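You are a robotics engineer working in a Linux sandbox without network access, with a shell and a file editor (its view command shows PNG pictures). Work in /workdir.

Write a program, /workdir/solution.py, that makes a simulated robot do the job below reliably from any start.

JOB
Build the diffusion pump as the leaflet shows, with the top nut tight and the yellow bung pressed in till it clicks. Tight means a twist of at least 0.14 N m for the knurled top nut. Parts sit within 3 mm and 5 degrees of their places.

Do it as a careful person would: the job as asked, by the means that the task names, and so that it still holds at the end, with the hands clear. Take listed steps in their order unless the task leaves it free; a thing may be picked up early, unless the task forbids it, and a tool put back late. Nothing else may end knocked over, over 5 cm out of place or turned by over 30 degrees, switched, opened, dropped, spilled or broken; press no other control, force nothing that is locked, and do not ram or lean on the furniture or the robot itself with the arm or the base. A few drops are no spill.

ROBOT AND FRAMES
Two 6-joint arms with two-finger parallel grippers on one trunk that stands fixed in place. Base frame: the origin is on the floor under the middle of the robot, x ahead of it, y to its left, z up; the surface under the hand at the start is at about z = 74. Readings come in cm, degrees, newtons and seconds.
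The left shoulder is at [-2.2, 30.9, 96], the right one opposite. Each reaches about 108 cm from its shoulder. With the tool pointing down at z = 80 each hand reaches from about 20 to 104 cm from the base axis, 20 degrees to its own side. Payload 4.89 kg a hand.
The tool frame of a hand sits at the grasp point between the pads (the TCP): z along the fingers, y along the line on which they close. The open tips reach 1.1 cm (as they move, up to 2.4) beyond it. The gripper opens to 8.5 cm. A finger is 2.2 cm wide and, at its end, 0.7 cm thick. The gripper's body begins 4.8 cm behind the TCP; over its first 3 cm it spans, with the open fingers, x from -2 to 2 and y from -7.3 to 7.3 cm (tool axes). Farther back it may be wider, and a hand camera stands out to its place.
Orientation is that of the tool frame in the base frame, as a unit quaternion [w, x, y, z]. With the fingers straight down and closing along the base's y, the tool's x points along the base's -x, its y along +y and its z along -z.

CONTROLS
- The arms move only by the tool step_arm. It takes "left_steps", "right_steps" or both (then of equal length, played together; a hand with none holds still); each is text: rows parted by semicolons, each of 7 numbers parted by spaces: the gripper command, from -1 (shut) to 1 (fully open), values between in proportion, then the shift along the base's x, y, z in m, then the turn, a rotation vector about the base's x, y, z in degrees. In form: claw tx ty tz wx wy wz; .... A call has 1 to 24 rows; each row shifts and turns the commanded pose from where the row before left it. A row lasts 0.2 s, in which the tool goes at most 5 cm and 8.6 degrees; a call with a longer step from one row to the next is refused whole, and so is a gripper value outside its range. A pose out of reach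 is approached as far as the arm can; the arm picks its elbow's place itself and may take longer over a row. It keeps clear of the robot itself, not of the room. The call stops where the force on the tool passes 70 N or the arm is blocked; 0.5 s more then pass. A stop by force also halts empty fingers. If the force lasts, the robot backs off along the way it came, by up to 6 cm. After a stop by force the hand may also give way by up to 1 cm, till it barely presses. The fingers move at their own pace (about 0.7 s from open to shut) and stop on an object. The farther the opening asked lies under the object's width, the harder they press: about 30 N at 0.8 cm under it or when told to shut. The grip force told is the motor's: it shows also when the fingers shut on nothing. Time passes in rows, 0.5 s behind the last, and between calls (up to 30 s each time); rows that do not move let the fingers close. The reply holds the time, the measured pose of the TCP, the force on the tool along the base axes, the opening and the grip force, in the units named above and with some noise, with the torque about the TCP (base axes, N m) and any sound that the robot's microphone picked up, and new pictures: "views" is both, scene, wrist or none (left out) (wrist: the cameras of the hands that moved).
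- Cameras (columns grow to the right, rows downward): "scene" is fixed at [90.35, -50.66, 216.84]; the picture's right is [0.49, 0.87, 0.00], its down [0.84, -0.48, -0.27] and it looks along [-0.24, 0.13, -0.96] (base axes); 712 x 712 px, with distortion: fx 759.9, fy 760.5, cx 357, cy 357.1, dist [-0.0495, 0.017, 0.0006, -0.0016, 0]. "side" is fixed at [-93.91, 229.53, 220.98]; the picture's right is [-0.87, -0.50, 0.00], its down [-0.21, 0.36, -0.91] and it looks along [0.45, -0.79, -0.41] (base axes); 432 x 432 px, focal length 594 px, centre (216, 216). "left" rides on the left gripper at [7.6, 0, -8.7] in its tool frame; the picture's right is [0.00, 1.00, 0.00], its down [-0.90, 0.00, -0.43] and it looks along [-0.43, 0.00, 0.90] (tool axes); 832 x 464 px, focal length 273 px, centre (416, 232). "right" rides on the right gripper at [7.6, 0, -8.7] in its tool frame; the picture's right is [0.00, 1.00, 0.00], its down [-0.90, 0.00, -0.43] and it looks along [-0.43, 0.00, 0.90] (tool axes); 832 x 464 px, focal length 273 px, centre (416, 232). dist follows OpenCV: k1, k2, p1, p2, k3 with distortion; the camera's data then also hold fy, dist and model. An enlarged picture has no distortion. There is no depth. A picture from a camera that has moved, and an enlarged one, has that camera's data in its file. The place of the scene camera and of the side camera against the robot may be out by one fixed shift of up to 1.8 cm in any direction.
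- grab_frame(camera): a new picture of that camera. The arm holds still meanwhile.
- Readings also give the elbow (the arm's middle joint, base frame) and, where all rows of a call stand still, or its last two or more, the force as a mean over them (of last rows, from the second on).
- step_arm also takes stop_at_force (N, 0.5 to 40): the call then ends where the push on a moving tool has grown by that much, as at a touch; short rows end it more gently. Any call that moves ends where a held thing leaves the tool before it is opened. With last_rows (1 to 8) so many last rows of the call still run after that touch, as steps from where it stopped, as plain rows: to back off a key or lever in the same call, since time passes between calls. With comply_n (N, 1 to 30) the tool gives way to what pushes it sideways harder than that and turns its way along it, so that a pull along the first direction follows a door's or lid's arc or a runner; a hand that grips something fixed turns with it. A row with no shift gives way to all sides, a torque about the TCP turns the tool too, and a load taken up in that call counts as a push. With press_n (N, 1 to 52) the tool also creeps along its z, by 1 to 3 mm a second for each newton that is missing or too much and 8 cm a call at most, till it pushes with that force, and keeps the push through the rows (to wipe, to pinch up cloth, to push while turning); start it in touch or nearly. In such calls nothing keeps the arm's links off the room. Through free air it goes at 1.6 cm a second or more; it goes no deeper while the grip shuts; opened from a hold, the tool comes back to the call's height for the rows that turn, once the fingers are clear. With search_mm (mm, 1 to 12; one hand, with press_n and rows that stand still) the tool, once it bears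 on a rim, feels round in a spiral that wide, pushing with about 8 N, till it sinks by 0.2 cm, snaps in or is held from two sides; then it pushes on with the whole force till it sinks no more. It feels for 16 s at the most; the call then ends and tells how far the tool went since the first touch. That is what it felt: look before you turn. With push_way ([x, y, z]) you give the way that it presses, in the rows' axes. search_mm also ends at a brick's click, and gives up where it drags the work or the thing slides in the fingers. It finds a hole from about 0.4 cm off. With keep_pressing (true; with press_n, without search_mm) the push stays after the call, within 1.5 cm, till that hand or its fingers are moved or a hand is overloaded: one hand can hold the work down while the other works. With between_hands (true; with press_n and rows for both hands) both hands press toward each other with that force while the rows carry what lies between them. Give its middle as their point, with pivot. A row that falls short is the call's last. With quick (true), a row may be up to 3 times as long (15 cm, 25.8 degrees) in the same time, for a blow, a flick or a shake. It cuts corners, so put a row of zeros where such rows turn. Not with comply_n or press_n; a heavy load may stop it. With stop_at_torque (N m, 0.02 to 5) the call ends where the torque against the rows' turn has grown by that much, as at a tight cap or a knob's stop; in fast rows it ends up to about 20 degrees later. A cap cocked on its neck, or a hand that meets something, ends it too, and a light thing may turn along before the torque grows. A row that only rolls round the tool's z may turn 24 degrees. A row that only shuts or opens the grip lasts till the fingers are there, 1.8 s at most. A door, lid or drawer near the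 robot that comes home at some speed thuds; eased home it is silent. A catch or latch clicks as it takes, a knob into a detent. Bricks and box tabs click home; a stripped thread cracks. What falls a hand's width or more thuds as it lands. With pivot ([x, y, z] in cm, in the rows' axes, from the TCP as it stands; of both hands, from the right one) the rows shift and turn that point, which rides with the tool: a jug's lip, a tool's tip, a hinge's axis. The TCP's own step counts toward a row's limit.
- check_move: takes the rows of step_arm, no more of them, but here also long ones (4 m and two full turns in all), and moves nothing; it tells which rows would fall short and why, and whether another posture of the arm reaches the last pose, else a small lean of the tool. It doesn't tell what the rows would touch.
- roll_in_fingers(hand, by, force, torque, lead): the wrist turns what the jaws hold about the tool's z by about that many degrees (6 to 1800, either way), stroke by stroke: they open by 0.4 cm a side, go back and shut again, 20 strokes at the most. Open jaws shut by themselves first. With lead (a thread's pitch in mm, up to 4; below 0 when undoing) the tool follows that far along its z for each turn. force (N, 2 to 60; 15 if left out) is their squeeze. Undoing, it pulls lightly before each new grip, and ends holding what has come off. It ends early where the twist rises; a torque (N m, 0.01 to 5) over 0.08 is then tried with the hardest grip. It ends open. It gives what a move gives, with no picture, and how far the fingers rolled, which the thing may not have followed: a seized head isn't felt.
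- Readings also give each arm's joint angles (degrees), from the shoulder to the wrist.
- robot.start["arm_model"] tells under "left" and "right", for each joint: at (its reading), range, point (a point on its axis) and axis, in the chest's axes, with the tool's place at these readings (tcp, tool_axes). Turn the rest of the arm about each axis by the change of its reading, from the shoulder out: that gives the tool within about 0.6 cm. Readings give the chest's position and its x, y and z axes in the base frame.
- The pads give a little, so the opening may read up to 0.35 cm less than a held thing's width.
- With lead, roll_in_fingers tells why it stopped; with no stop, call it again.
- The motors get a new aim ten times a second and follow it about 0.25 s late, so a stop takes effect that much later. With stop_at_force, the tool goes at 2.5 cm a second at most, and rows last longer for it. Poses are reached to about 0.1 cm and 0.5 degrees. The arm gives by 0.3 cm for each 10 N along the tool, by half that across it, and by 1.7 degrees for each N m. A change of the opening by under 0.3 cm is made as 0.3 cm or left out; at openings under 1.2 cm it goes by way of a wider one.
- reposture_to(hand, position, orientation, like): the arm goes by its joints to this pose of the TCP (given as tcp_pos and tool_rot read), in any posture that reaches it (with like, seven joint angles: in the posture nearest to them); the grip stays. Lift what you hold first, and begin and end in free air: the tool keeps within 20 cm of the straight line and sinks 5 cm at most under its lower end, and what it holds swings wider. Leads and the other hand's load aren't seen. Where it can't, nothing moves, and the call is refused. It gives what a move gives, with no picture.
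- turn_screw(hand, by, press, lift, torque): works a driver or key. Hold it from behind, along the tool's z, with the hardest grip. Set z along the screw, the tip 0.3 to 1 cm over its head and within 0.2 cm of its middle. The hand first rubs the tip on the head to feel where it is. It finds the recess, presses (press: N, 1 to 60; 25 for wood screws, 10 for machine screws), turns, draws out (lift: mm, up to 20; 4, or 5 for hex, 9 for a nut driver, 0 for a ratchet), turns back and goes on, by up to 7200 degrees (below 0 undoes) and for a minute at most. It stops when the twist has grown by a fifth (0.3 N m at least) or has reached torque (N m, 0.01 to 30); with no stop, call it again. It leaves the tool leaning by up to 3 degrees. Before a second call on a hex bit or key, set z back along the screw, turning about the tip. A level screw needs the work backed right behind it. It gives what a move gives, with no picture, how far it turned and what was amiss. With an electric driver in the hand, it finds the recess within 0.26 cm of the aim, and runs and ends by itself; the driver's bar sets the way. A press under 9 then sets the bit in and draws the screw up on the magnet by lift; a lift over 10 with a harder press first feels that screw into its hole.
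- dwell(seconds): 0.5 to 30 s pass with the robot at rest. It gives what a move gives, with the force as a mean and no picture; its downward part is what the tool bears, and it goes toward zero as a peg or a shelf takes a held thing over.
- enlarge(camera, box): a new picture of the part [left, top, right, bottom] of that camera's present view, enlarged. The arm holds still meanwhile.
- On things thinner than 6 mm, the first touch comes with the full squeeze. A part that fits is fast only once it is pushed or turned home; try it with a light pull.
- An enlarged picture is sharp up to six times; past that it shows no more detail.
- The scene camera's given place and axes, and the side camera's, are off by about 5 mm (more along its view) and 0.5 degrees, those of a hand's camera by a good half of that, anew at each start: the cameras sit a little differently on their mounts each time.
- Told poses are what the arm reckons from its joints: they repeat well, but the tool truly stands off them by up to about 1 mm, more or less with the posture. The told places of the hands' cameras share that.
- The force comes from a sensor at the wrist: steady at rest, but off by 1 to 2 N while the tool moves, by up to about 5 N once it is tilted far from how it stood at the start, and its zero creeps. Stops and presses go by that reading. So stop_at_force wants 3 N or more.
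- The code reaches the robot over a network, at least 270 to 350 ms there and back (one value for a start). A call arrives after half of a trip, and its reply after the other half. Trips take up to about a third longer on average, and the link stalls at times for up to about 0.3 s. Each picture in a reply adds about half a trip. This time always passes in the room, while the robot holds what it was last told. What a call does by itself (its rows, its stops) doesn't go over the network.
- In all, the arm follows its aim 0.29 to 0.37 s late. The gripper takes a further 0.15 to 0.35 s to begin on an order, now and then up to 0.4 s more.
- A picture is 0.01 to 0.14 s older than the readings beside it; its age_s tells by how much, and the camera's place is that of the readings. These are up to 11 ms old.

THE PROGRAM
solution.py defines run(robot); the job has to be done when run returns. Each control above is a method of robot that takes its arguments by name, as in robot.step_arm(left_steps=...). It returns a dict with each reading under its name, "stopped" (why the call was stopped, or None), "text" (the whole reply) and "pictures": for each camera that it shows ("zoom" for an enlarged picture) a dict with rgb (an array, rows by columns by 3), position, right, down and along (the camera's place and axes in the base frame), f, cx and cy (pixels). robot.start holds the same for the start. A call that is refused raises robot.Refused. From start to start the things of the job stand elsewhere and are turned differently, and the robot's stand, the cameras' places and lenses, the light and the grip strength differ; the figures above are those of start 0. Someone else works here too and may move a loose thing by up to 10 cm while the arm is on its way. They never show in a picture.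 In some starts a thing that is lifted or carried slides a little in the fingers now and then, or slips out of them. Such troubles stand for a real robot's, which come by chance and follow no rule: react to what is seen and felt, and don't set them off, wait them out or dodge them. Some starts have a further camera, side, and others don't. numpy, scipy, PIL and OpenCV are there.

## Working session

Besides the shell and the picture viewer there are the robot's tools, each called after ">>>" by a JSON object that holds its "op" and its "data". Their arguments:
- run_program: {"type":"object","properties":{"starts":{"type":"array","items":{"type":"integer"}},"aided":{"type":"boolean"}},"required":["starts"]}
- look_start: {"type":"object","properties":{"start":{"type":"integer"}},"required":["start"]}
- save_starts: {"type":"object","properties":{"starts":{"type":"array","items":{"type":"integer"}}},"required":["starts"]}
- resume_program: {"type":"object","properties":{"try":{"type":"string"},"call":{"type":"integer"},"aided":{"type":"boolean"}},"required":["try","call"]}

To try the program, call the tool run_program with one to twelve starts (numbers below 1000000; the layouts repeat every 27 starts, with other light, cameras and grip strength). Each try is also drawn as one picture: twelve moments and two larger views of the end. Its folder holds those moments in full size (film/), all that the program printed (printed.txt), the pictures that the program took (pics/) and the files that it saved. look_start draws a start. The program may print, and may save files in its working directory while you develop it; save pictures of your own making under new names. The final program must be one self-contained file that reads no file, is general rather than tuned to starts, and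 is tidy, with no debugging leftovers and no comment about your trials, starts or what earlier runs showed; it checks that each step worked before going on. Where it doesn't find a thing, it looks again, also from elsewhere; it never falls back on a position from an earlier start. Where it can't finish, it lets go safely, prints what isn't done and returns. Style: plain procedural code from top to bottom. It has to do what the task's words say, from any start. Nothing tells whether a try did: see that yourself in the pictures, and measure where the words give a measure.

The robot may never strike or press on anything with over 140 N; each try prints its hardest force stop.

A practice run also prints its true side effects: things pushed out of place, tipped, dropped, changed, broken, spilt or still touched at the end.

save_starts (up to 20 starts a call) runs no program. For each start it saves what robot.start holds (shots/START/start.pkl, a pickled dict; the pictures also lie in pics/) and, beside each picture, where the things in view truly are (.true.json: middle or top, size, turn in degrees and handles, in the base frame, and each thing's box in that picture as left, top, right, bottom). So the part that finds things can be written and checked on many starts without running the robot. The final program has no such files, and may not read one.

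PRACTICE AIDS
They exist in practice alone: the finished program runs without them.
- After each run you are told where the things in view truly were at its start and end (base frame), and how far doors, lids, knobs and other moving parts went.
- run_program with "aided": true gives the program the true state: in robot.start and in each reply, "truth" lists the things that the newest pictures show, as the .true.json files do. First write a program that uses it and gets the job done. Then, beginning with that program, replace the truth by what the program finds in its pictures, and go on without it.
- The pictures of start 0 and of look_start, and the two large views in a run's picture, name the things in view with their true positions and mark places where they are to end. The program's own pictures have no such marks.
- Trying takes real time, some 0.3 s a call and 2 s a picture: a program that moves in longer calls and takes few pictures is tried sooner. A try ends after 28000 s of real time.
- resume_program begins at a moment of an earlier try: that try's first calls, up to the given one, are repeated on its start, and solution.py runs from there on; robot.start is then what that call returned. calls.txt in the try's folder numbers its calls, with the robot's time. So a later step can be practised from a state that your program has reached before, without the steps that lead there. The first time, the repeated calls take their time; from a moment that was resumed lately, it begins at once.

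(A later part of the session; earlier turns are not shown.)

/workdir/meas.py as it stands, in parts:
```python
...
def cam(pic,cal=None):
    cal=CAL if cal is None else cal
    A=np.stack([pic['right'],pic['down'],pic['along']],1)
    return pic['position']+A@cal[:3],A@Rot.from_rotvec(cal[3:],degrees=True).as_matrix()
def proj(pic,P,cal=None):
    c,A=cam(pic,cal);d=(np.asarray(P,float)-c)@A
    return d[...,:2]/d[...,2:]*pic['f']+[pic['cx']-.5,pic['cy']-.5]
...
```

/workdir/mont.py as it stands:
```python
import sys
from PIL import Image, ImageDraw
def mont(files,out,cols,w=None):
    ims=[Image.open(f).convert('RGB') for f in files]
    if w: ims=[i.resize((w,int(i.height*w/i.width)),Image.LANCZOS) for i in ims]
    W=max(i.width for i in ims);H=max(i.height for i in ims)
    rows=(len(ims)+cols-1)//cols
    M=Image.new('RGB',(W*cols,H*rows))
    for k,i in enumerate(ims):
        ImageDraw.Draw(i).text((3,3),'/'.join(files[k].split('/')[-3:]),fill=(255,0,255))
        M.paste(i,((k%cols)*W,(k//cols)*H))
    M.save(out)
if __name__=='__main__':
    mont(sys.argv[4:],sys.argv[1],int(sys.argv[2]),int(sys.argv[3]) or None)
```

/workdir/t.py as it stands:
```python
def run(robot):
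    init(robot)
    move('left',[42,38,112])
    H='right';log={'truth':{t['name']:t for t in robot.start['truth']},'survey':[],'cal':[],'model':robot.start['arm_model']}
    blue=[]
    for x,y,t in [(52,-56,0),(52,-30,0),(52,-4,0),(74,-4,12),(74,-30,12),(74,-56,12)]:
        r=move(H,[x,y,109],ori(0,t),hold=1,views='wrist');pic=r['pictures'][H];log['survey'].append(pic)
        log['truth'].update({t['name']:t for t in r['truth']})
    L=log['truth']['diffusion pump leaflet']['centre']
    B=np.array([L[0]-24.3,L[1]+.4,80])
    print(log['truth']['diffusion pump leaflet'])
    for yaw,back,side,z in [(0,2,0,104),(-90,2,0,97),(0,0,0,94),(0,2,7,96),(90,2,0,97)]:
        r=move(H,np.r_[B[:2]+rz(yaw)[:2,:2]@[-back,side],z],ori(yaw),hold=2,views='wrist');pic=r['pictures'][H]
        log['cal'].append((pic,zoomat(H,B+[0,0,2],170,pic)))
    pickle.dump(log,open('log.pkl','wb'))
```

>>> {"op": "run_program", "data": {"starts": [0,1,2,3,4,5,6,7,8,9,10,11], "aided": true}}

```text
start 0: the program ran to its end; ended at 38 s after 17 calls; force stops 0; side effects: none; picture: runs/006_start0/film.png
truly, at the start (base frame, cm): splash plate middle [41.5, -14.3, 74.4], turned -28.0 degrees; large chimney middle [53.2, -31.1, 75.2], turned -137.0 degrees; large jet skirt middle [84.9, -68.6, 74.7], turned -70.0 degrees; medium chimney middle [60.9, -17.4, 75.1], turned 132.0 degrees; medium jet skirt middle [77.8, -60.0, 74.7], turned -1.0 degrees; small chimney middle [51.7, -17.4, 75.0], turned 76.0 degrees; small jet skirt middle [70.5, -41.7, 74.7], turned -50.0 degrees; copper cold cap middle [76.6, -36.6, 74.8], turned -46.0 degrees; pump barrel middle [69.3, -3.8, 80.2], turned -135.0 degrees; knurled top nut middle [57.9, -38.4, 74.6], turned 116.0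 degrees; inlet bung middle [60.0, -52.5, 75.2], turned -130.0 degrees; cap middle [6.7, -64.5, 92.7], turned -171.0 degrees; lab bottle middle [6.7, -64.5, 86.6], turned -171.0 degrees
truly, at the end (base frame, cm): splash plate middle [41.5, -14.3, 74.4], turned -28.0 degrees; large chimney middle [53.2, -31.1, 75.2], turned -137.0 degrees; large jet skirt middle [84.9, -68.6, 74.7], turned -70.0 degrees; medium chimney middle [60.9, -17.4, 75.1], turned 132.0 degrees; medium jet skirt middle [77.8, -60.0, 74.7], turned -1.0 degrees; small chimney middle [51.7, -17.4, 75.0], turned 76.0 degrees; small jet skirt middle [70.5, -41.7, 74.7], turned -50.0 degrees; copper cold cap middle [76.6, -36.6, 74.8], turned -46.0 degrees; pump barrel middle [69.3, -3.8, 80.2], turned -135.0 degrees; knurled top nut middle [57.9, -38.4, 74.6], turned 116.0 degrees; inlet bung middle [60.0, -52.5, 75.2], turned -130.0 degrees; diffusion pump leaflet middle [90.9, -31.4, 87.3], turned -91.0 degrees
{'name': 'diffusion pump leaflet', 'centre': [90.9, -31.4, 87.3], 'size': [42.0, 19.3, 26.5], 'yaw': -91.0, 'tilt': 0, 'foot_top_z': [74.0, 100.5]}

start 1: the program ran to its end; ended at 37 s after 17 calls; force stops 0; side effects: none; picture: runs/006_start1/film.png
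truly, at the start (base frame, cm): splash plate middle [77.9, -2.3, 74.4], turned 65.0 degrees; large chimney middle [50.8, -27.1, 75.2], turned 12.0 degrees; large jet skirt middle [63.7, -45.9, 74.7], turned -16.0 degrees; medium chimney middle [68.3, -6.7, 75.1], turned 163.0 degrees; medium jet skirt middle [79.7, -48.8, 74.7], turned -47.0 degrees; small chimney middle [62.6, -2.9, 75.0], turned 103.0 degrees; small jet skirt middle [65.5, -54.1, 74.7], turned -63.0 degrees; copper cold cap middle [81.2, -69.4, 74.8], turned -46.0 degrees; pump barrel middle [67.5, -17.6, 80.2], turned -167.0 degrees; knurled top nut middle [52.9, -45.1, 74.6], turned 170.0 degrees; inlet bung middle [80.7, -37.6, 75.2], turned 142.0 degrees
truly, at the end (base frame, cm): splash plate middle [77.9, -2.3, 74.4], turned 65.0 degrees; large chimney middle [50.8, -27.1, 75.2], turned 12.0 degrees; large jet skirt middle [63.7, -45.9, 74.7], turned -16.0 degrees; medium chimney middle [68.3, -6.7, 75.1], turned 163.0 degrees; medium jet skirt middle [79.7, -48.8, 74.7], turned -47.0 degrees; small chimney middle [62.6, -2.9, 75.0], turned 103.0 degrees; small jet skirt middle [65.5, -54.1, 74.7], turned -63.0 degrees; copper cold cap middle [81.2, -69.4, 74.8], turned -46.0 degrees; pump barrel middle [67.5, -17.6, 80.2], turned -167.0 degrees; knurled top nut middle [52.9, -45.1, 74.6], turned 170.0 degrees; inlet bung middle [80.7, -37.6, 75.2], turned 142.0 degrees; diffusion pump leaflet middle [97.4, -27.8, 87.3], turned -89.0 degrees
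{'name': 'diffusion pump leaflet', 'centre': [97.4, -27.8, 87.3], 'size': [42.0, 19.3, 26.5], 'yaw': -89.0, 'tilt': 0, 'foot_top_z': [74.0, 100.5]}

start 2: the program ran to its end; ended at 36 s after 17 calls; force stops 0; side effects: none; picture: runs/006_start2/film.png
truly, at the start (base frame, cm): splash plate middle [73.4, -40.9, 74.4], turned -3.0 degrees; large chimney middle [57.1, -19.4, 75.2], turned -104.0 degrees; large jet skirt middle [64.1, -47.2, 74.7], turned -164.0 degrees; medium chimney middle [55.5, -27.7, 75.1], turned 99.0 degrees; medium jet skirt middle [63.6, -73.2, 74.7], turned -107.0 degrees; small chimney middle [67.2, 5.1, 75.0], turned 85.0 degrees; small jet skirt middle [76.6, -28.3, 74.7], turned 68.0 degrees; copper cold cap middle [87.4, -57.6, 74.8], turned 152.0 degrees; pump barrel middle [50.5, -1.2, 80.2], turned 35.0 degrees; knurled top nut middle [49.8, -30.3, 74.6], turned -130.0 degrees; inlet bung middle [57.3, -57.3, 75.2], turned -20.0 degrees
truly, at the end (base frame, cm): splash plate middle [73.4, -40.9, 74.4], turned -3.0 degrees; large chimney middle [57.1, -19.4, 75.2], turned -104.0 degrees; large jet skirt middle [64.1, -47.2, 74.7], turned -164.0 degrees; medium chimney middle [55.5, -27.7, 75.1], turned 99.0 degrees; medium jet skirt middle [63.6, -73.2, 74.7], turned -107.0 degrees; small chimney middle [67.2, 5.1, 75.0], turned 85.0 degrees; small jet skirt middle [76.6, -28.3, 74.7], turned 68.0 degrees; copper cold cap middle [87.4, -57.6, 74.8], turned 152.0 degrees; pump barrel middle [50.5, -1.2, 80.2], turned 35.0 degrees; knurled top nut middle [49.8, -30.3, 74.6], turned -130.0 degrees; inlet bung middle [57.3, -57.3, 75.2], turned -20.0 degrees; diffusion pump leaflet middle [92.6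, -30.2, 87.3], turned -91.0 degrees
{'name': 'diffusion pump leaflet', 'centre': [92.6, -30.2, 87.3], 'size': [42.0, 19.3, 26.5], 'yaw': -91.0, 'tilt': 0, 'foot_top_z': [74.0, 100.5]}

start 3: the program ran to its end; ended at 37 s after 17 calls; force stops 0; side effects: none; picture: runs/006_start3/film.png
truly, at the start (base frame, cm): splash plate middle [76.6, 8.9, 74.4], turned -168.0 degrees; large chimney middle [80.1, -13.9, 75.2], turned -26.0 degrees; large jet skirt middle [85.2, -35.9, 74.7], turned 144.0 degrees; medium chimney middle [66.9, -19.5, 75.1], turned -105.0 degrees; medium jet skirt middle [72.6, -59.0, 74.7], turned -168.0 degrees; small chimney middle [69.4, -7.2, 75.0], turned 28.0 degrees; small jet skirt middle [71.6, -66.5, 74.7], turned 177.0 degrees; copper cold cap middle [86.8, -69.8, 74.8], turned -90.0 degrees; pump barrel middle [65.2, -39.9, 80.2], turned 121.0 degrees; knurled top nut middle [86.4, -43.3, 74.6], turned -19.0 degrees; inlet bung middle [63.3, -55.5, 75.2], turned -96.0 degrees; cap middle [16.7, -64.5, 92.7], turned -171.0 degrees; lab bottle middle [16.7, -64.5, 86.6], turned -171.0 degrees
truly, at the end (base frame, cm): splash plate middle [76.6, 8.9, 74.4], turned -168.0 degrees; large chimney middle [80.1, -13.9, 75.2], turned -26.0 degrees; large jet skirt middle [85.2, -35.9, 74.7], turned 144.0 degrees; medium chimney middle [66.9, -19.5, 75.1], turned -105.0 degrees; medium jet skirt middle [72.6, -59.0, 74.7], turned -168.0 degrees; small chimney middle [69.4, -7.2, 75.0], turned 28.0 degrees; small jet skirt middle [71.6, -66.5, 74.7], turned 177.0 degrees; copper cold cap middle [86.8, -69.8, 74.8], turned -90.0 degrees; pump barrel middle [65.2, -39.9, 80.2], turned 121.0 degrees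; knurled top nut middle [86.4, -43.3, 74.6], turned -19.0 degrees; inlet bung middle [63.3, -55.5, 75.2], turned -96.0 degrees; diffusion pump leaflet middle [101.4, -35.3, 87.3], turned -90.0 degrees
STOP stopped in row 3 (right hand): the arm was blocked (forearm on something outside); the commanded pose is now the measured one
{'name': 'diffusion pump leaflet', 'centre': [101.4, -35.3, 87.3], 'size': [42.0, 19.3, 26.5], 'yaw': -90.0, 'tilt': 0, 'foot_top_z': [74.0, 100.5]}

start 4: the program ran to its end; ended at 36 s after 17 calls; force stops 0; side effects: none; picture: runs/006_start4/film.png
truly, at the start (base frame, cm): splash plate middle [73.9, -11.5, 74.4], turned 129.0 degrees; large chimney middle [80.3, 0.6, 75.2], turned 160.0 degrees; large jet skirt middle [76.3, -59.5, 74.7], turned -142.0 degrees; medium chimney middle [57.7, -37.4, 75.1], turned -93.0 degrees; medium jet skirt middle [79.0, -72.2, 74.7], turned 109.0 degrees; small chimney middle [64.8, -17.2, 75.0], turned 13.0 degrees; small jet skirt middle [66.9, -47.6, 74.7], turned 91.0 degrees; copper cold cap middle [78.6, -44.7, 74.8], turned -114.0 degrees; pump barrel middle [56.6, -5.2, 80.2], turned 107.0 degrees; knurled top nut middle [60.2, -57.0, 74.6], turned -7.0 degrees; inlet bung middle [64.6, -39.2, 75.2], turned 108.0 degrees; cap middle [11.7, -64.5, 92.7], turned -171.0 degrees
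truly, at the end (base frame, cm): splash plate middle [73.9, -11.5, 74.4], turned 129.0 degrees; large chimney middle [80.3, 0.6, 75.2], turned 160.0 degrees; large jet skirt middle [76.3, -59.5, 74.7], turned -142.0 degrees; medium chimney middle [57.7, -37.4, 75.1], turned -93.0 degrees; medium jet skirt middle [79.0, -72.2, 74.7], turned 109.0 degrees; small chimney middle [64.8, -17.2, 75.0], turned 13.0 degrees; small jet skirt middle [66.9, -47.6, 74.7], turned 91.0 degrees; copper cold cap middle [78.6, -44.7, 74.8], turned -114.0 degrees; pump barrel middle [56.6, -5.2, 80.2], turned 107.0 degrees; knurled top nut middle [60.2, -57.0, 74.6], turned -7.0 degrees; inlet bung middle [64.6, -39.2, 75.2], turned 108.0 degrees; diffusion pump leaflet middle [97.3, -31.2, 87.3], turned -92.0 degrees
{'name': 'diffusion pump leaflet', 'centre': [97.3, -31.2, 87.3], 'size': [42.0, 19.3, 26.5], 'yaw': -92.0, 'tilt': 0, 'foot_top_z': [74.0, 100.5]}

start 5: the program ran to its end; ended at 36 s after 17 calls; force stops 0; side effects: none; picture: runs/006_start5/film.png
truly, at the start (base frame, cm): splash plate middle [59.7, -9.1, 74.4], turned -153.0 degrees; large chimney middle [76.8, -17.2, 75.2], turned 128.0 degrees; large jet skirt middle [66.9, -21.5, 74.7], turned 167.0 degrees; medium chimney middle [53.5, -28.0, 75.1], turned -95.0 degrees; medium jet skirt middle [80.9, -57.4, 74.7], turned -78.0 degrees; small chimney middle [83.2, -16.9, 75.0], turned -61.0 degrees; small jet skirt middle [60.5, -43.4, 74.7], turned -138.0 degrees; copper cold cap middle [81.0, -70.6, 74.8], turned -36.0 degrees; pump barrel middle [79.8, -28.8, 80.2], turned -156.0 degrees; knurled top nut middle [73.8, -56.6, 74.6], turned 87.0 degrees; inlet bung middle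 [81.8, -44.4, 75.2], turned -159.0 degrees; cap middle [11.7, -69.5, 92.7], turned -171.0 degrees; lab bottle middle [11.7, -69.5, 86.6], turned -171.0 degrees
truly, at the end (base frame, cm): splash plate middle [59.7, -9.1, 74.4], turned -153.0 degrees; large chimney middle [76.8, -17.2, 75.2], turned 128.0 degrees; large jet skirt middle [66.9, -21.5, 74.7], turned 167.0 degrees; medium chimney middle [53.5, -28.0, 75.1], turned -95.0 degrees; medium jet skirt middle [80.9, -57.4, 74.7], turned -78.0 degrees; small chimney middle [83.2, -16.9, 75.0], turned -61.0 degrees; small jet skirt middle [60.5, -43.4, 74.7], turned -138.0 degrees; copper cold cap middle [81.0, -70.6, 74.8], turned -36.0 degrees; pump barrel middle [79.8, -28.8, 80.2], turned -156.0 degrees; knurled top nut middle [73.8, -56.6, 74.6], turned 87.0 degrees; inlet bung middle [81.8, -44.4, 75.2], turned -159.0 degrees; diffusion pump leaflet middle [97.5, -36.0, 87.3], turned -90.0 degrees
{'name': 'diffusion pump leaflet', 'centre': [97.5, -36.0, 87.3], 'size': [42.0, 19.3, 26.5], 'yaw': -90.0, 'tilt': 0, 'foot_top_z': [74.0, 100.5]}

start 6: the program ran to its end; ended at 36 s after 17 calls; force stops 0; side effects: none; picture: runs/006_start6/film.png
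truly, at the start (base frame, cm): splash plate middle [48.2, -15.7, 74.4], turned 131.0 degrees; large chimney middle [61.3, 5.4, 75.2], turned -90.0 degrees; large jet skirt middle [46.0, -54.2, 74.7], turned -143.0 degrees; medium chimney middle [73.3, -42.1, 75.1], turned 99.0 degrees; medium jet skirt middle [76.0, -53.1, 74.7], turned -34.0 degrees; small chimney middle [56.8, -43.2, 75.0], turned 24.0 degrees; small jet skirt middle [92.4, -54.8, 74.7], turned 83.0 degrees; copper cold cap middle [68.3, -42.9, 74.8], turned -2.0 degrees; pump barrel middle [55.0, -24.6, 80.2], turned -8.0 degrees; knurled top nut middle [80.8, -58.9, 74.6], turned 1.0 degrees; inlet bung middle [63.8, -54.0, 75.2], turned -8.0 degrees
truly, at the end (base frame, cm): splash plate middle [48.2, -15.7, 74.4], turned 131.0 degrees; large chimney middle [61.3, 5.4, 75.2], turned -90.0 degrees; large jet skirt middle [46.0, -54.2, 74.7], turned -143.0 degrees; medium chimney middle [73.3, -42.1, 75.1], turned 99.0 degrees; medium jet skirt middle [76.0, -53.1, 74.7], turned -34.0 degrees; small chimney middle [56.8, -43.2, 75.0], turned 24.0 degrees; copper cold cap middle [68.3, -42.9, 74.8], turned -2.0 degrees; pump barrel middle [55.0, -24.6, 80.2], turned -8.0 degrees; knurled top nut middle [80.8, -58.9, 74.6], turned 1.0 degrees; inlet bung middle [63.8, -54.0, 75.2], turned -8.0 degrees; diffusion pump leaflet middle [92.0, -29.6, 87.3], turned -89.0 degrees
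{'name': 'diffusion pump leaflet', 'centre': [92.0, -29.6, 87.3], 'size': [42.0, 19.3, 26.5], 'yaw': -89.0, 'tilt': 0, 'foot_top_z': [74.0, 100.5]}

start 7: the program ran to its end; ended at 39 s after 17 calls; force stops 0; side effects: none; picture: runs/006_start7/film.png
truly, at the start (base frame, cm): splash plate middle [63.3, -13.5, 74.4], turned 99.0 degrees; large chimney middle [87.2, -31.3, 75.2], turned 74.0 degrees; large jet skirt middle [100.3, -62.7, 74.7], turned -104.0 degrees; medium chimney middle [79.8, -17.5, 75.1], turned -80.0 degrees; medium jet skirt middle [59.8, -60.1, 74.7], turned -76.0 degrees; small chimney middle [75.3, 0.2, 75.0], turned 5.0 degrees; small jet skirt middle [84.8, -51.7, 74.7], turned 48.0 degrees; copper cold cap middle [73.1, -48.8, 74.8], turned 132.0 degrees; pump barrel middle [63.1, 5.0, 80.2], turned -105.0 degrees; knurled top nut middle [78.8, -54.2, 74.6], turned 53.0 degrees; inlet bung middle [71.4, -18.7, 75.2], turned -151.0 degrees; cap middle [16.7, -64.5, 92.7], turned -171.0 degrees; lab bottle middle [16.7, -64.5, 86.6], turned -171.0 degrees
truly, at the end (base frame, cm): splash plate middle [63.3, -13.5, 74.4], turned 99.0 degrees; large chimney middle [87.2, -31.3, 75.2], turned 74.0 degrees; large jet skirt middle [100.3, -62.7, 74.7], turned -104.0 degrees; medium chimney middle [79.8, -17.5, 75.1], turned -80.0 degrees; medium jet skirt middle [59.8, -60.1, 74.7], turned -76.0 degrees; small chimney middle [75.3, 0.2, 75.0], turned 5.0 degrees; small jet skirt middle [84.8, -51.7, 74.7], turned 48.0 degrees; copper cold cap middle [73.1, -48.8, 74.8], turned 132.0 degrees; pump barrel middle [63.1, 5.0, 80.2], turned -105.0 degrees; knurled top nut middle [78.8, -54.2, 74.6], turned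 53.0 degrees; inlet bung middle [71.4, -18.7, 75.2], turned -151.0 degrees; diffusion pump leaflet middle [102.0, -34.4, 87.3], turned -90.0 degrees
STOP stopped in row 3 (right hand): the arm was blocked (forearm on something outside); the commanded pose is now the measured one
{'name': 'diffusion pump leaflet', 'centre': [102.0, -34.4, 87.3], 'size': [42.0, 19.3, 26.5], 'yaw': -90.0, 'tilt': 0, 'foot_top_z': [74.0, 100.5]}

start 8: the program ran to its end; ended at 37 s after 17 calls; force stops 0; side effects: none; picture: runs/006_start8/film.png
truly, at the start (base frame, cm): splash plate middle [89.0, 6.2, 74.4], turned -78.0 degrees; large chimney middle [67.1, 1.1, 75.2], turned -54.0 degrees; large jet skirt middle [75.5, -42.9, 74.7], turned -13.0 degrees; medium chimney middle [80.5, -5.2, 75.1], turned -98.0 degrees; medium jet skirt middle [74.9, -70.8, 74.7], turned -25.0 degrees; small chimney middle [93.7, -19.0, 75.0], turned 47.0 degrees; small jet skirt middle [75.5, -17.9, 74.7], turned 111.0 degrees; copper cold cap middle [89.3, -52.0, 74.8], turned 77.0 degrees; pump barrel middle [82.8, -16.8, 80.2], turned -179.0 degrees; knurled top nut middle [104.2, -56.4, 74.6], turned 32.0 degrees; inlet bung middle [93.9, -69.2, 75.2], turned -81.0 degrees; cap middle [26.7, -64.5, 92.7], turned -171.0 degrees; lab bottle middle [26.7, -64.5, 86.6], turned -171.0 degrees
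truly, at the end (base frame, cm): splash plate middle [89.0, 6.2, 74.4], turned -78.0 degrees; large chimney middle [67.1, 1.1, 75.2], turned -54.0 degrees; large jet skirt middle [75.5, -42.9, 74.7], turned -13.0 degrees; medium chimney middle [80.5, -5.2, 75.1], turned -98.0 degrees; medium jet skirt middle [74.9, -70.8, 74.7], turned -25.0 degrees; small chimney middle [93.7, -19.0, 75.0], turned 47.0 degrees; small jet skirt middle [75.5, -17.9, 74.7], turned 111.0 degrees; copper cold cap middle [89.3, -52.0, 74.8], turned 77.0 degrees; pump barrel middle [82.8, -16.8, 80.2], turned -179.0 degrees; knurled top nut middle [104.2, -56.4, 74.6], turned 32.0 degrees; inlet bung middle [93.9, -69.2, 75.2], turned -81.0 degrees; diffusion pump leaflet middle [110.2, -25.0, 87.3], turned -89.0 degrees
STOP stopped in row 4 (right hand): the arm was blocked (forearm on something outside); the commanded pose is now the measured one
STOP stopped in row 7 (right hand): the arm was blocked (forearm on something outside); the commanded pose is now the measured one
{'name': 'diffusion pump leaflet', 'centre': [110.2, -25.0, 87.3], 'size': [42.0, 19.3, 26.5], 'yaw': -89.0, 'tilt': 0, 'foot_top_z': [74.0, 100.5]}

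start 9: the program ran to its end; ended at 38 s after 17 calls; force stops 0; side effects: none; picture: runs/006_start9/film.png
truly, at the start (base frame, cm): splash plate middle [76.7, -30.4, 74.4], turned -2.0 degrees; large chimney middle [49.5, 2.7, 75.2], turned -8.0 degrees; large jet skirt middle [68.1, -68.3, 74.7], turned -118.0 degrees; medium chimney middle [73.0, 6.9, 75.1], turned -17.0 degrees; medium jet skirt middle [64.9, -44.0, 74.7], turned -15.0 degrees; small chimney middle [77.1, -5.2, 75.0], turned 68.0 degrees; small jet skirt middle [75.8, -37.3, 74.7], turned 166.0 degrees; copper cold cap middle [59.8, -60.3, 74.8], turned -24.0 degrees; pump barrel middle [58.7, -17.1, 80.2], turned 58.0 degrees; knurled top nut middle [75.1, -46.4, 74.6], turned -177.0 degrees; inlet bung middle [50.7, -46.1, 75.2], turned 48.0 degrees
truly, at the end (base frame, cm): splash plate middle [76.7, -30.4, 74.4], turned -2.0 degrees; large chimney middle [49.5, 2.7, 75.2], turned -8.0 degrees; large jet skirt middle [68.1, -68.3, 74.7], turned -118.0 degrees; medium chimney middle [73.0, 6.9, 75.1], turned -17.0 degrees; medium jet skirt middle [64.9, -44.0, 74.7], turned -15.0 degrees; small chimney middle [77.1, -5.2, 75.0], turned 68.0 degrees; small jet skirt middle [75.8, -37.3, 74.7], turned 166.0 degrees; copper cold cap middle [59.8, -60.3, 74.8], turned -24.0 degrees; pump barrel middle [58.7, -17.1, 80.2], turned 58.0 degrees; knurled top nut middle [75.1, -46.4, 74.6], turned -177.0 degrees; inlet bung middle [50.7, -46.1, 75.2], turned 48.0 degrees; diffusion pump leaflet middle [92.5, -31.0, 87.3], turned -90.0 degrees
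{'name': 'diffusion pump leaflet', 'centre': [92.5, -31.0, 87.3], 'size': [42.0, 19.3, 26.5], 'yaw': -90.0, 'tilt': 0, 'foot_top_z': [74.0, 100.5]}

start 10: the program ran to its end; ended at 36 s after 17 calls; force stops 0; side effects: none; picture: runs/006_start10/film.png
truly, at the start (base frame, cm): splash plate middle [60.0, -9.6, 74.4], turned 77.0 degrees; large chimney middle [85.0, -1.4, 75.2], turned -34.0 degrees; large jet skirt middle [79.5, -73.2, 74.7], turned 120.0 degrees; medium chimney middle [84.9, -12.4, 75.1], turned -157.0 degrees; medium jet skirt middle [61.1, -31.6, 74.7], turned -146.0 degrees; small chimney middle [65.3, -23.6, 75.0], turned 96.0 degrees; small jet skirt middle [71.4, -15.9, 74.7], turned 78.0 degrees; copper cold cap middle [65.0, -46.6, 74.8], turned -155.0 degrees; pump barrel middle [96.3, 1.6, 80.2], turned -132.0 degrees; knurled top nut middle [75.1, -64.8, 74.6], turned 76.0 degrees; inlet bung middle [97.3, -63.2, 75.2], turned 7.0 degrees; cap middle [16.7, -64.5, 92.7], turned -171.0 degrees; lab bottle middle [16.7, -64.5, 86.6], turned -171.0 degrees
truly, at the end (base frame, cm): splash plate middle [60.0, -9.6, 74.4], turned 77.0 degrees; large chimney middle [85.0, -1.4, 75.2], turned -34.0 degrees; large jet skirt middle [79.5, -73.2, 74.7], turned 120.0 degrees; medium chimney middle [84.9, -12.4, 75.1], turned -157.0 degrees; medium jet skirt middle [61.1, -31.6, 74.7], turned -146.0 degrees; small chimney middle [65.3, -23.6, 75.0], turned 96.0 degrees; small jet skirt middle [71.4, -15.9, 74.7], turned 78.0 degrees; copper cold cap middle [65.0, -46.6, 74.8], turned -155.0 degrees; pump barrel middle [96.3, 1.6, 80.2], turned -132.0 degrees; knurled top nut middle [75.1, -64.8, 74.6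], turned 76.0 degrees; diffusion pump leaflet middle [96.0, -37.1, 87.3], turned -91.0 degrees
STOP stopped in row 5 (right hand): the arm was blocked; the commanded pose is now the measured one
{'name': 'diffusion pump leaflet', 'centre': [96.0, -37.1, 87.3], 'size': [42.0, 19.3, 26.5], 'yaw': -91.0, 'tilt': 0, 'foot_top_z': [74.0, 100.5]}

start 11: the program ran to its end; ended at 36 s after 17 calls; force stops 0; side effects: none; picture: runs/006_start11/film.png
truly, at the start (base frame, cm): splash plate middle [59.3, -10.6, 74.4], turned 150.0 degrees; large chimney middle [69.5, -10.4, 75.2], turned -140.0 degrees; large jet skirt middle [76.6, -56.8, 74.7], turned 133.0 degrees; medium chimney middle [66.9, -18.2, 75.1], turned 171.0 degrees; medium jet skirt middle [53.9, -56.9, 74.7], turned 176.0 degrees; small chimney middle [55.3, -20.0, 75.0], turned 13.0 degrees; small jet skirt middle [72.2, -16.8, 74.7], turned -45.0 degrees; copper cold cap middle [53.5, -29.6, 74.8], turned 129.0 degrees; pump barrel middle [87.0, -1.7, 80.2], turned -75.0 degrees; knurled top nut middle [67.3, -66.0, 74.6], turned 19.0 degrees; inlet bung middle [67.5, -58.7, 75.2], turned 14.0 degrees
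truly, at the end (base frame, cm): splash plate middle [59.3, -10.6, 74.4], turned 150.0 degrees; large chimney middle [69.5, -10.4, 75.2], turned -140.0 degrees; large jet skirt middle [76.6, -56.8, 74.7], turned 133.0 degrees; medium chimney middle [66.9, -18.2, 75.1], turned 171.0 degrees; medium jet skirt middle [53.9, -56.9, 74.7], turned 176.0 degrees; small chimney middle [55.3, -20.0, 75.0], turned 13.0 degrees; small jet skirt middle [72.2, -16.8, 74.7], turned -45.0 degrees; copper cold cap middle [53.5, -29.6, 74.8], turned 129.0 degrees; pump barrel middle [87.0, -1.7, 80.2], turned -75.0 degrees; knurled top nut middle [67.3, -66.0, 74.6], turned 19.0 degrees; inlet bung middle [67.5, -58.7, 75.2], turned 14.0 degrees; diffusion pump leaflet middle [92.4, -32.3, 87.3], turned -90.0 degrees
{'name': 'diffusion pump leaflet', 'centre': [92.4, -32.3, 87.3], 'size': [42.0, 19.3, 26.5], 'yaw': -90.0, 'tilt': 0, 'foot_top_z': [74.0, 100.5]}
```

```bash
cd /workdir; head -8 runs/006_start8/calls.txt; tail -12 runs/006_start10/calls.txt;  ls runs/006_start8/film runs/006_start10/film; python3 mont.py v/a.png 3 600 runs/006_start8/film/0[12]* runs/006_start7/film/01* runs/006_start10/film/{09,10,11}*; python3 mont.py v/b.png 3 620 runs/006_start8/pics/00[1-7]_right.png runs/006_start3/pics/00[1-7]_right.png
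```

```text
1 2.7 s step_arm
2 5.0 s step_arm
3 7.2 s step_arm
4 9.8 s step_arm
5 12.1 s step_arm
6 14.7 s step_arm
7 17.2 s step_arm
8 20.3 s step_arm
6 14.8 s step_arm
7 17.3 s step_arm
8 19.8 s step_arm
9 20.2 s enlarge
10 24.2 s step_arm
11 24.7 s enlarge
12 28.6 s step_arm
13 29.1 s enlarge
14 31.0 s step_arm
15 31.5 s enlarge
16 35.4 s step_arm
17 35.9 s enlarge
runs/006_start10/film:
00_0s.png
01_5s.png
02_5s.png
03_12s.png
04_12s.png
05_17s.png
06_17s.png
07_24s.png
08_24s.png
09_31s.png
10_31s.png
11_36s.png

runs/006_start8/film:
00_0s.png
01_5s.png
02_5s.png
03_12s.png
04_12s.png
05_17s.png
06_17s.png
07_25s.png
08_25s.png
09_32s.png
10_32s.png
11_37s.png
```

View /workdir/v/a.png

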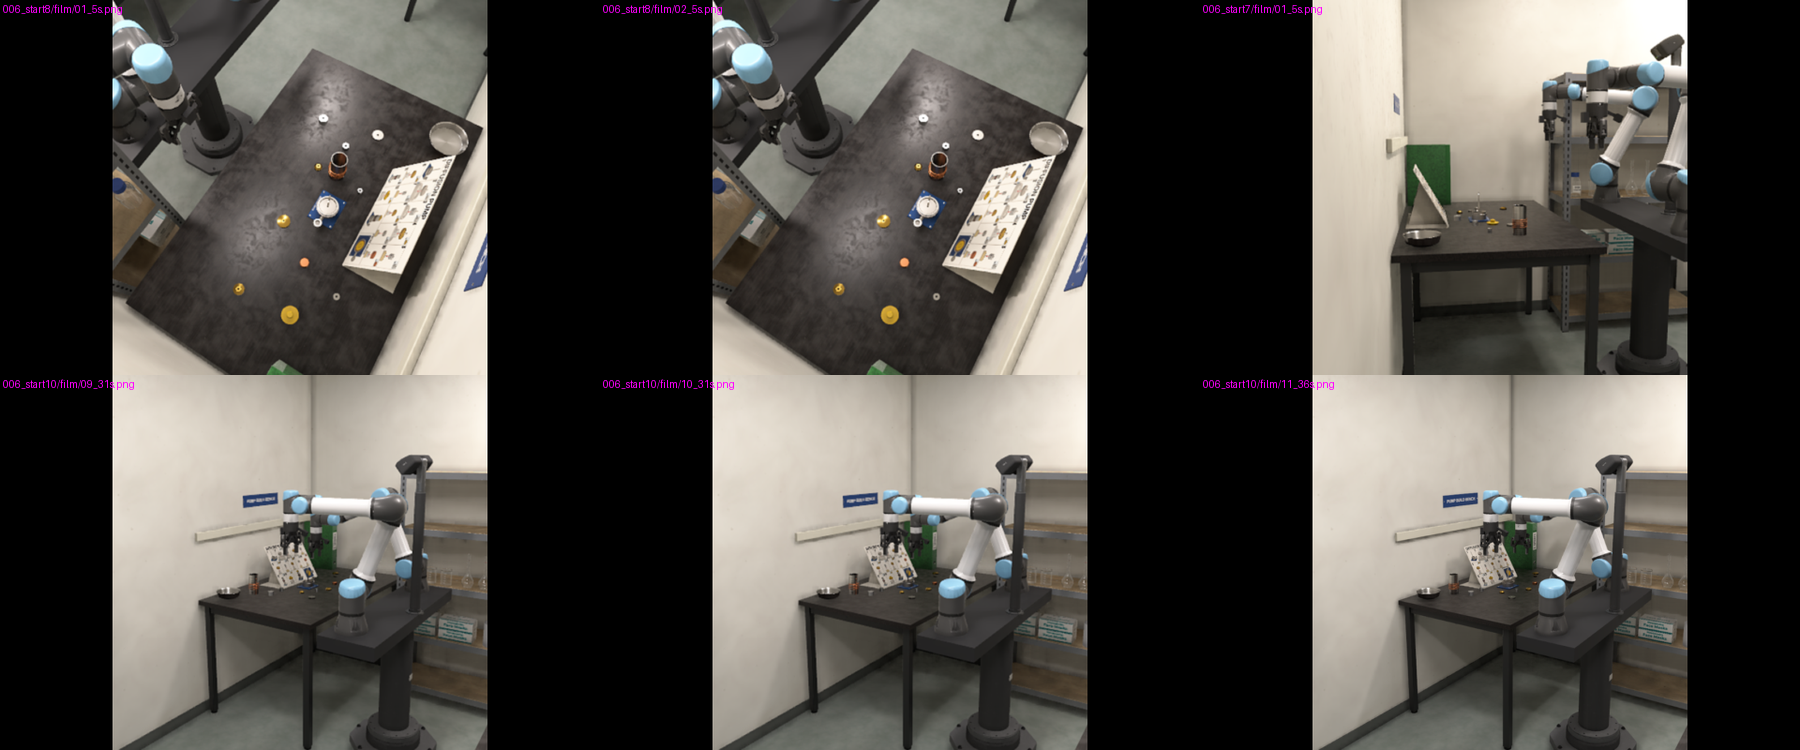

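View /workdir/v/b.png

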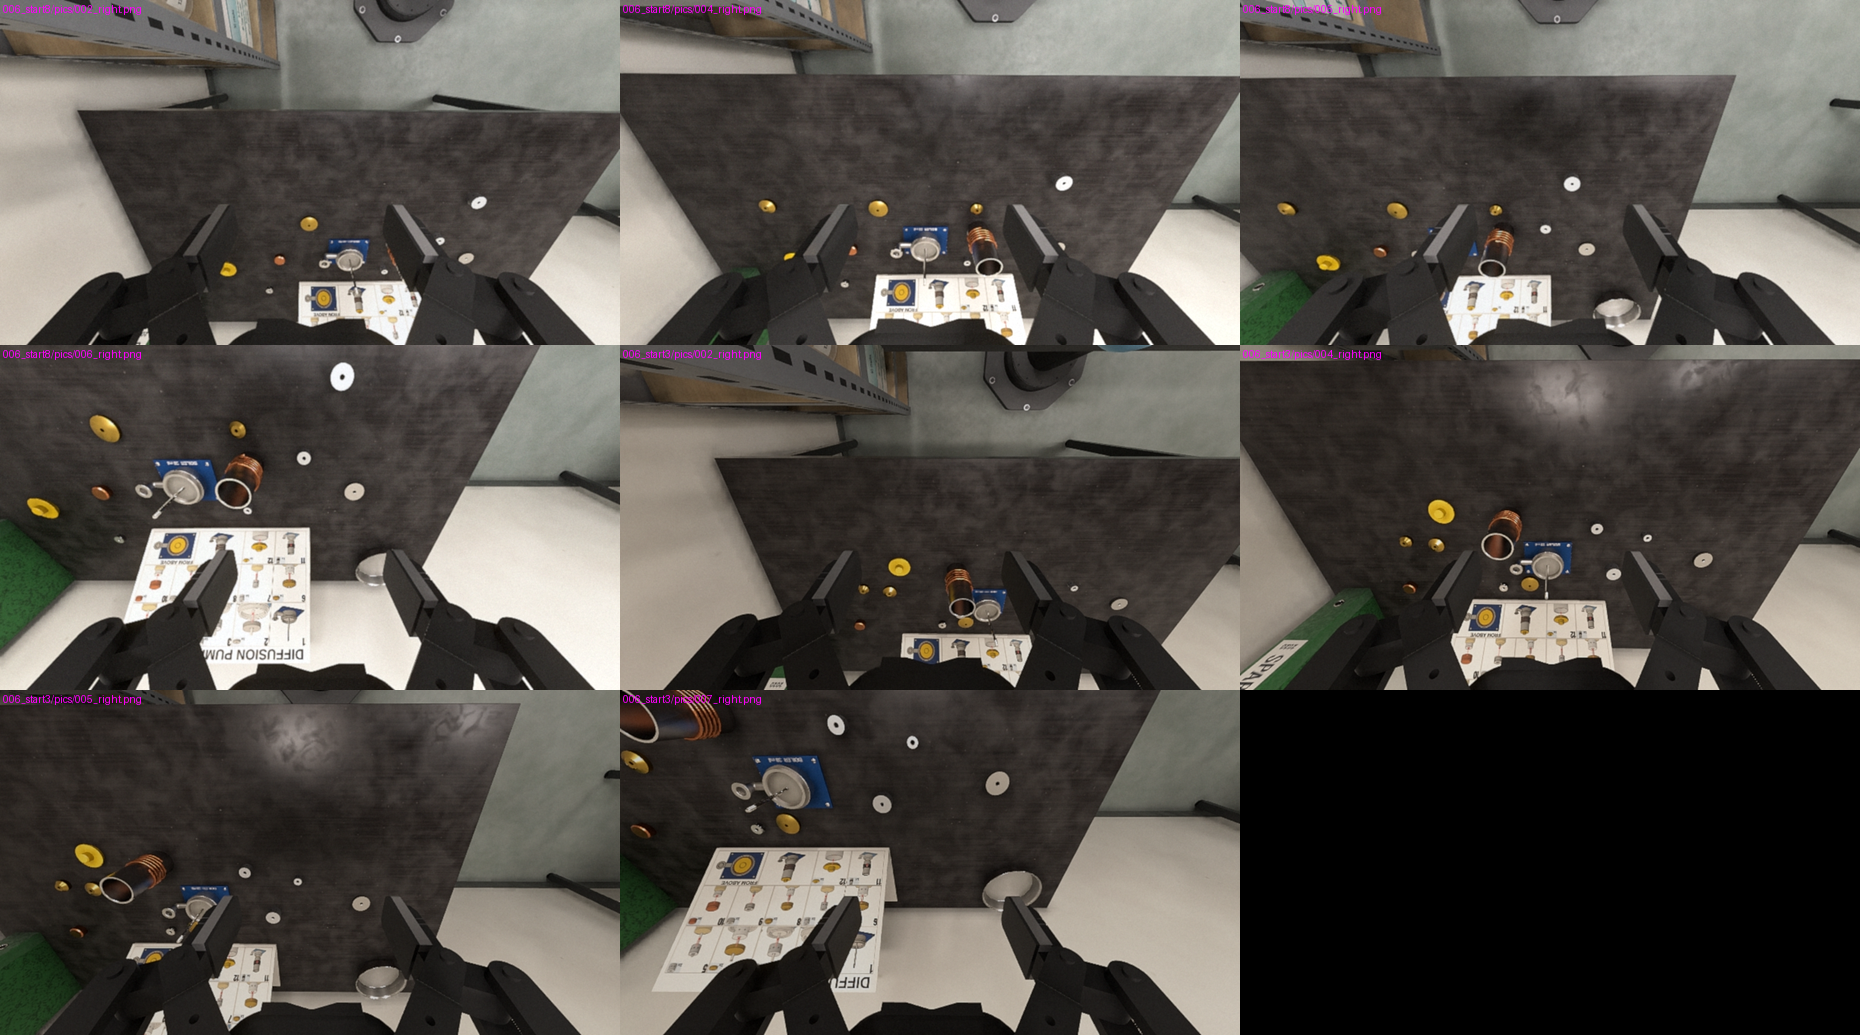

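```bash
cd /workdir; cat > rect.py <<'E'
from meas import *
def rect(pic,z,x0,x1,y0,y1,k):
    X,Y=np.meshgrid(np.arange(x0,x1,1/k),np.arange(y0,y1,1/k),indexing='ij')
    uv=proj(pic,np.stack([X,Y,X*0+z],-1)).astype(np.float32)
    im=cv2.remap(pic['rgb'],uv[...,0],uv[...,1],cv2.INTER_LINEAR)
    for x in range(x0,x1,10): cv2.line(im,(0,int((x-x0)*k)),(12,int((x-x0)*k)),(255,0,255));cv2.putText(im,str(x),(13,int((x-x0)*k)+4),0,.35,(255,0,255))
    for y in range(y0,y1,10): cv2.line(im,(int((y-y0)*k),0),(int((y-y0)*k),12),(255,0,255));cv2.putText(im,str(y),(int((y-y0)*k)-8,22),0,.35,(255,0,255))
    return im
if __name__=='__main__':
    rows=[]
    for s in(0,3,8,5):
        L=pickle.load(open(f'runs/006_start{s}/log.pkl','rb'))
        st=pickle.load(open(f'shots/{s}/start.pkl','rb'))['pictures']['right']
        rows.append(np.hstack([rect(st,0,0,110,-110,-20,3.6),rect(st,74,10,120,-110,40,3.6),rect(L['survey'][5],74,20,130,-110,40,3.6)]))
    cv2.imwrite('v/a.png',np.vstack(rows)[...,::-1])
    for s in(3,7,8,10):
        L=pickle.load(open(f'runs/006_start{s}/log.pkl','rb'))
        print(s,[p['position'] for p in L['survey']],[p[0]['position'] for p in L['cal']])
E
python3 rect.py
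```

```text
3 [array([ 27.43, -46.75, 118.61]), array([ 44.33, -29.91, 117.63]), array([ 44.39,  -3.98, 117.66]), array([ 64.79,  -4.02, 115.86]), array([ 64.84, -29.99, 115.92]), array([ 64.71, -55.95, 115.75])] [array([ 67.44, -34.83, 112.66]), array([ 77.03, -25.3 , 105.69]), array([ 69.66, -34.85, 102.67]), array([ 67.45, -27.88, 104.67]), array([ 77.06, -44.52, 105.58])]
7 [array([ 29.84, -45.61, 122.27]), array([ 44.38, -29.94, 117.63]), array([ 44.39,  -4.14, 117.7 ]), array([ 64.69,  -4.04, 115.84]), array([ 64.75, -30.05, 115.84]), array([ 64.76, -56.08, 115.91])] [array([ 68.04, -34.07, 112.67]), array([ 77.7 , -24.34, 105.56]), array([ 70.04, -34.11, 102.63]), array([ 68.1 , -27.01, 104.61]), array([ 77.74, -43.71, 105.62])]
8 [array([ 37.21, -43.06, 120.61]), array([ 44.38, -29.99, 117.61]), array([ 44.35,  -3.9 , 117.63]), array([ 64.75,  -4.01, 115.83]), array([ 64.68, -30.  , 115.9 ]), array([ 64.77, -54.55, 115.86])] [array([ 76.21, -24.61, 112.68]), array([ 85.94, -14.96, 105.59]), array([ 78.38, -24.5 , 102.66]), array([ 76.17, -17.59, 104.61]), array([ 85.86, -34.19, 105.59])]
10 [array([ 38.87, -45.62, 118.89]), array([ 44.28, -29.94, 117.69]), array([ 44.41,  -3.88, 117.56]), array([ 64.71,  -4.07, 115.93]), array([ 64.58, -29.97, 115.84]), array([ 64.65, -55.93, 115.77])] [array([ 62.11, -36.67, 112.7 ]), array([ 71.66, -27.05, 105.61]), array([ 64.02, -36.76, 102.62]), array([ 62.04, -29.71, 104.63]), array([ 71.57, -46.34, 105.5 ])]
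```

View /workdir/v/a.png

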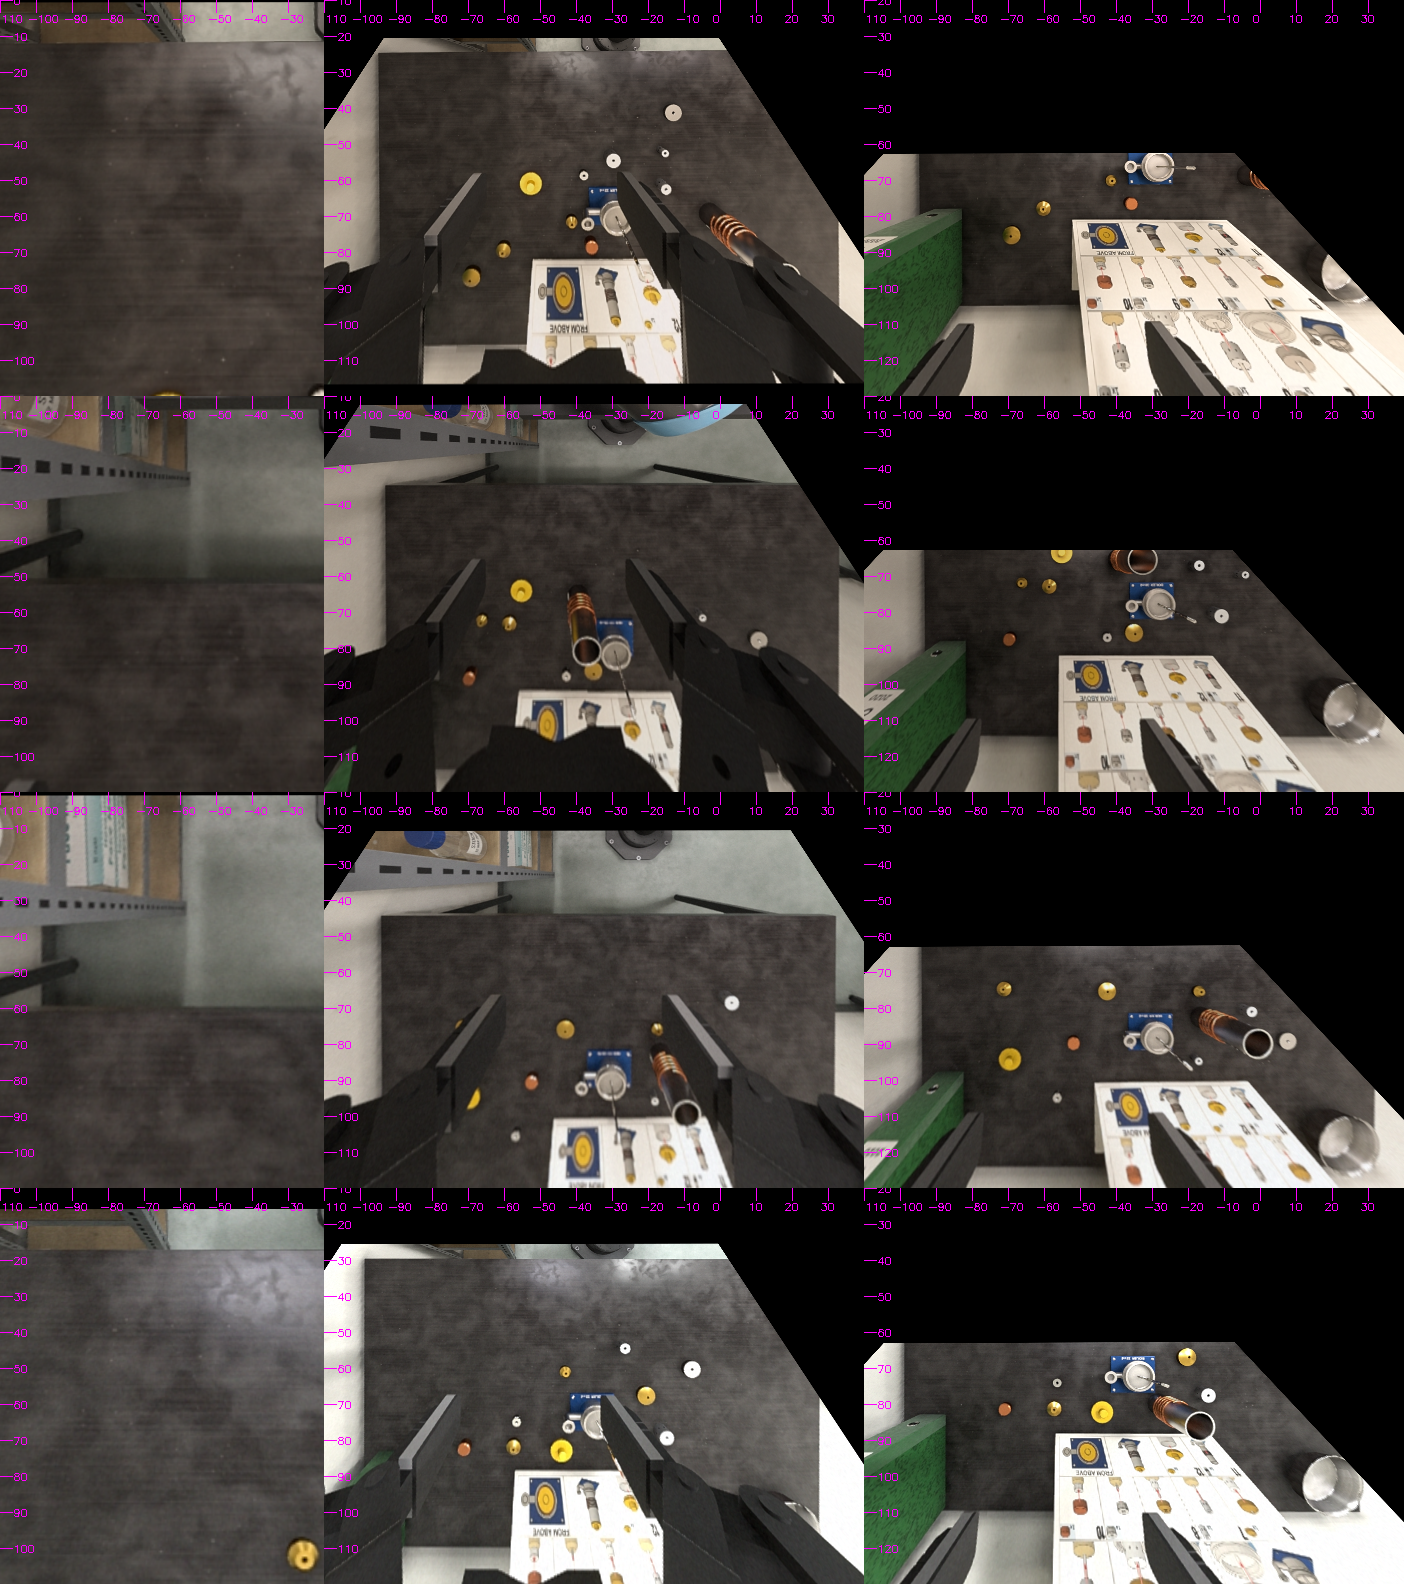

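```bash
cd /workdir; cat > m4.py <<'E'
from meas import *
def prof(pics):
    k=4;X,Y=np.meshgrid(np.arange(0,150,1/k),np.arange(-125,60,1/k),indexing='ij')
    gx=[];gy=[]
    for pic in pics:
        P=np.stack([X,Y,X*0+74],-1);uv=proj(pic,P).astype(np.float32)
        ok=(uv[...,0]>2)&(uv[...,0]<829)&(uv[...,1]>2)&(uv[...,1]<262)&((P-pic['position'])@pic['along']>0)
        g=np.log(cv2.remap(cv2.GaussianBlur(pic['rgb'].astype(np.float32).mean(2),(0,0),1),uv[...,0],uv[...,1],cv2.INTER_LINEAR)+8);g[~ok]=np.nan
        gx.append(np.nansum(np.clip(np.roll(g,-1,0)-np.roll(g,1,0),-.4,.4),1));gy.append(np.nansum(np.clip(np.roll(g,-1,1)-np.roll(g,1,1),-.4,.4),0))
    return X[:,0],sum(gx),Y[0],sum(gy)
for s in range(12):
    L=pickle.load(open(f'runs/006_start{s}/log.pkl','rb'));st=pickle.load(open(f'shots/{s}/start.pkl','rb'))['pictures']
    x,gx,y,gy=prof(L['survey']+[st['left'],st['right']])
    x0=x[:220][gx[:220].argmin()];x1=x[405:][gx[405:].argmax()];y0=y[:140][gy[:140].argmin()];y1=y[560:][gy[560:].argmax()]
    lf=L['truth']['diffusion pump leaflet']['centre']
    print(s,x0,x1,y0,y1,np.array(lf[:2])-[x0,y0])
E
python3 m4.py; python3 - <<'E'
import sys;sys.path.insert(0,'/workdir')
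from meas import *
import pickle
ims=[]
for s in (3,8,7):
    L=pickle.load(open(f'runs/006_start{s}/log.pkl','rb'))
    for i in (0,1):
        pic=L['survey'][i];im=cv2.convertScaleAbs(pic['rgb'],alpha=1.5)
        dx={3:10,8:20,7:10}[s]
        for (x,y),c in (((13,-59),(255,0,255)),((13,-63),(0,255,0))):
            for z in range(0,115,4):
                u=proj(pic,[x+dx,y,z]);cv2.circle(im,tuple(np.clip(u,-1e4,1e4).astype(int)),1,c,-1)
        ims.append(im[:170,:470])
cv2.imwrite('v/a.png',cv2.resize(np.vstack([np.hstack(ims[i:i+2]) for i in (0,2,4)]),None,fx=1.7,fy=1.7)[...,::-1])
E
```

```text
0 43.5 104.25 -94.75 32.0 [47.4  63.35]
1 29.25 101.25 -94.5 32.0 [68.15 66.7 ]
2 44.75 104.25 -93.75 32.0 [47.85 63.55]
3 34.5 102.25 -93.0 32.5 [66.9 57.7]
4 43.5 101.25 -93.25 32.0 [53.8  62.05]
5 29.5 101.25 -98.75 27.25 [68.   62.75]
6 48.25 104.0 -93.5 31.25 [43.75 63.9 ]
7 34.5 103.0 -94.5 31.25 [67.5 60.1]
8 44.25 104.25 -94.25 32.0 [65.95 69.25]
9 24.5 104.0 -94.0 31.25 [68. 63.]
10 34.25 101.5 -94.25 31.75 [61.75 57.15]
11 43.75 103.75 -94.25 32.0 [48.65 61.95]
```

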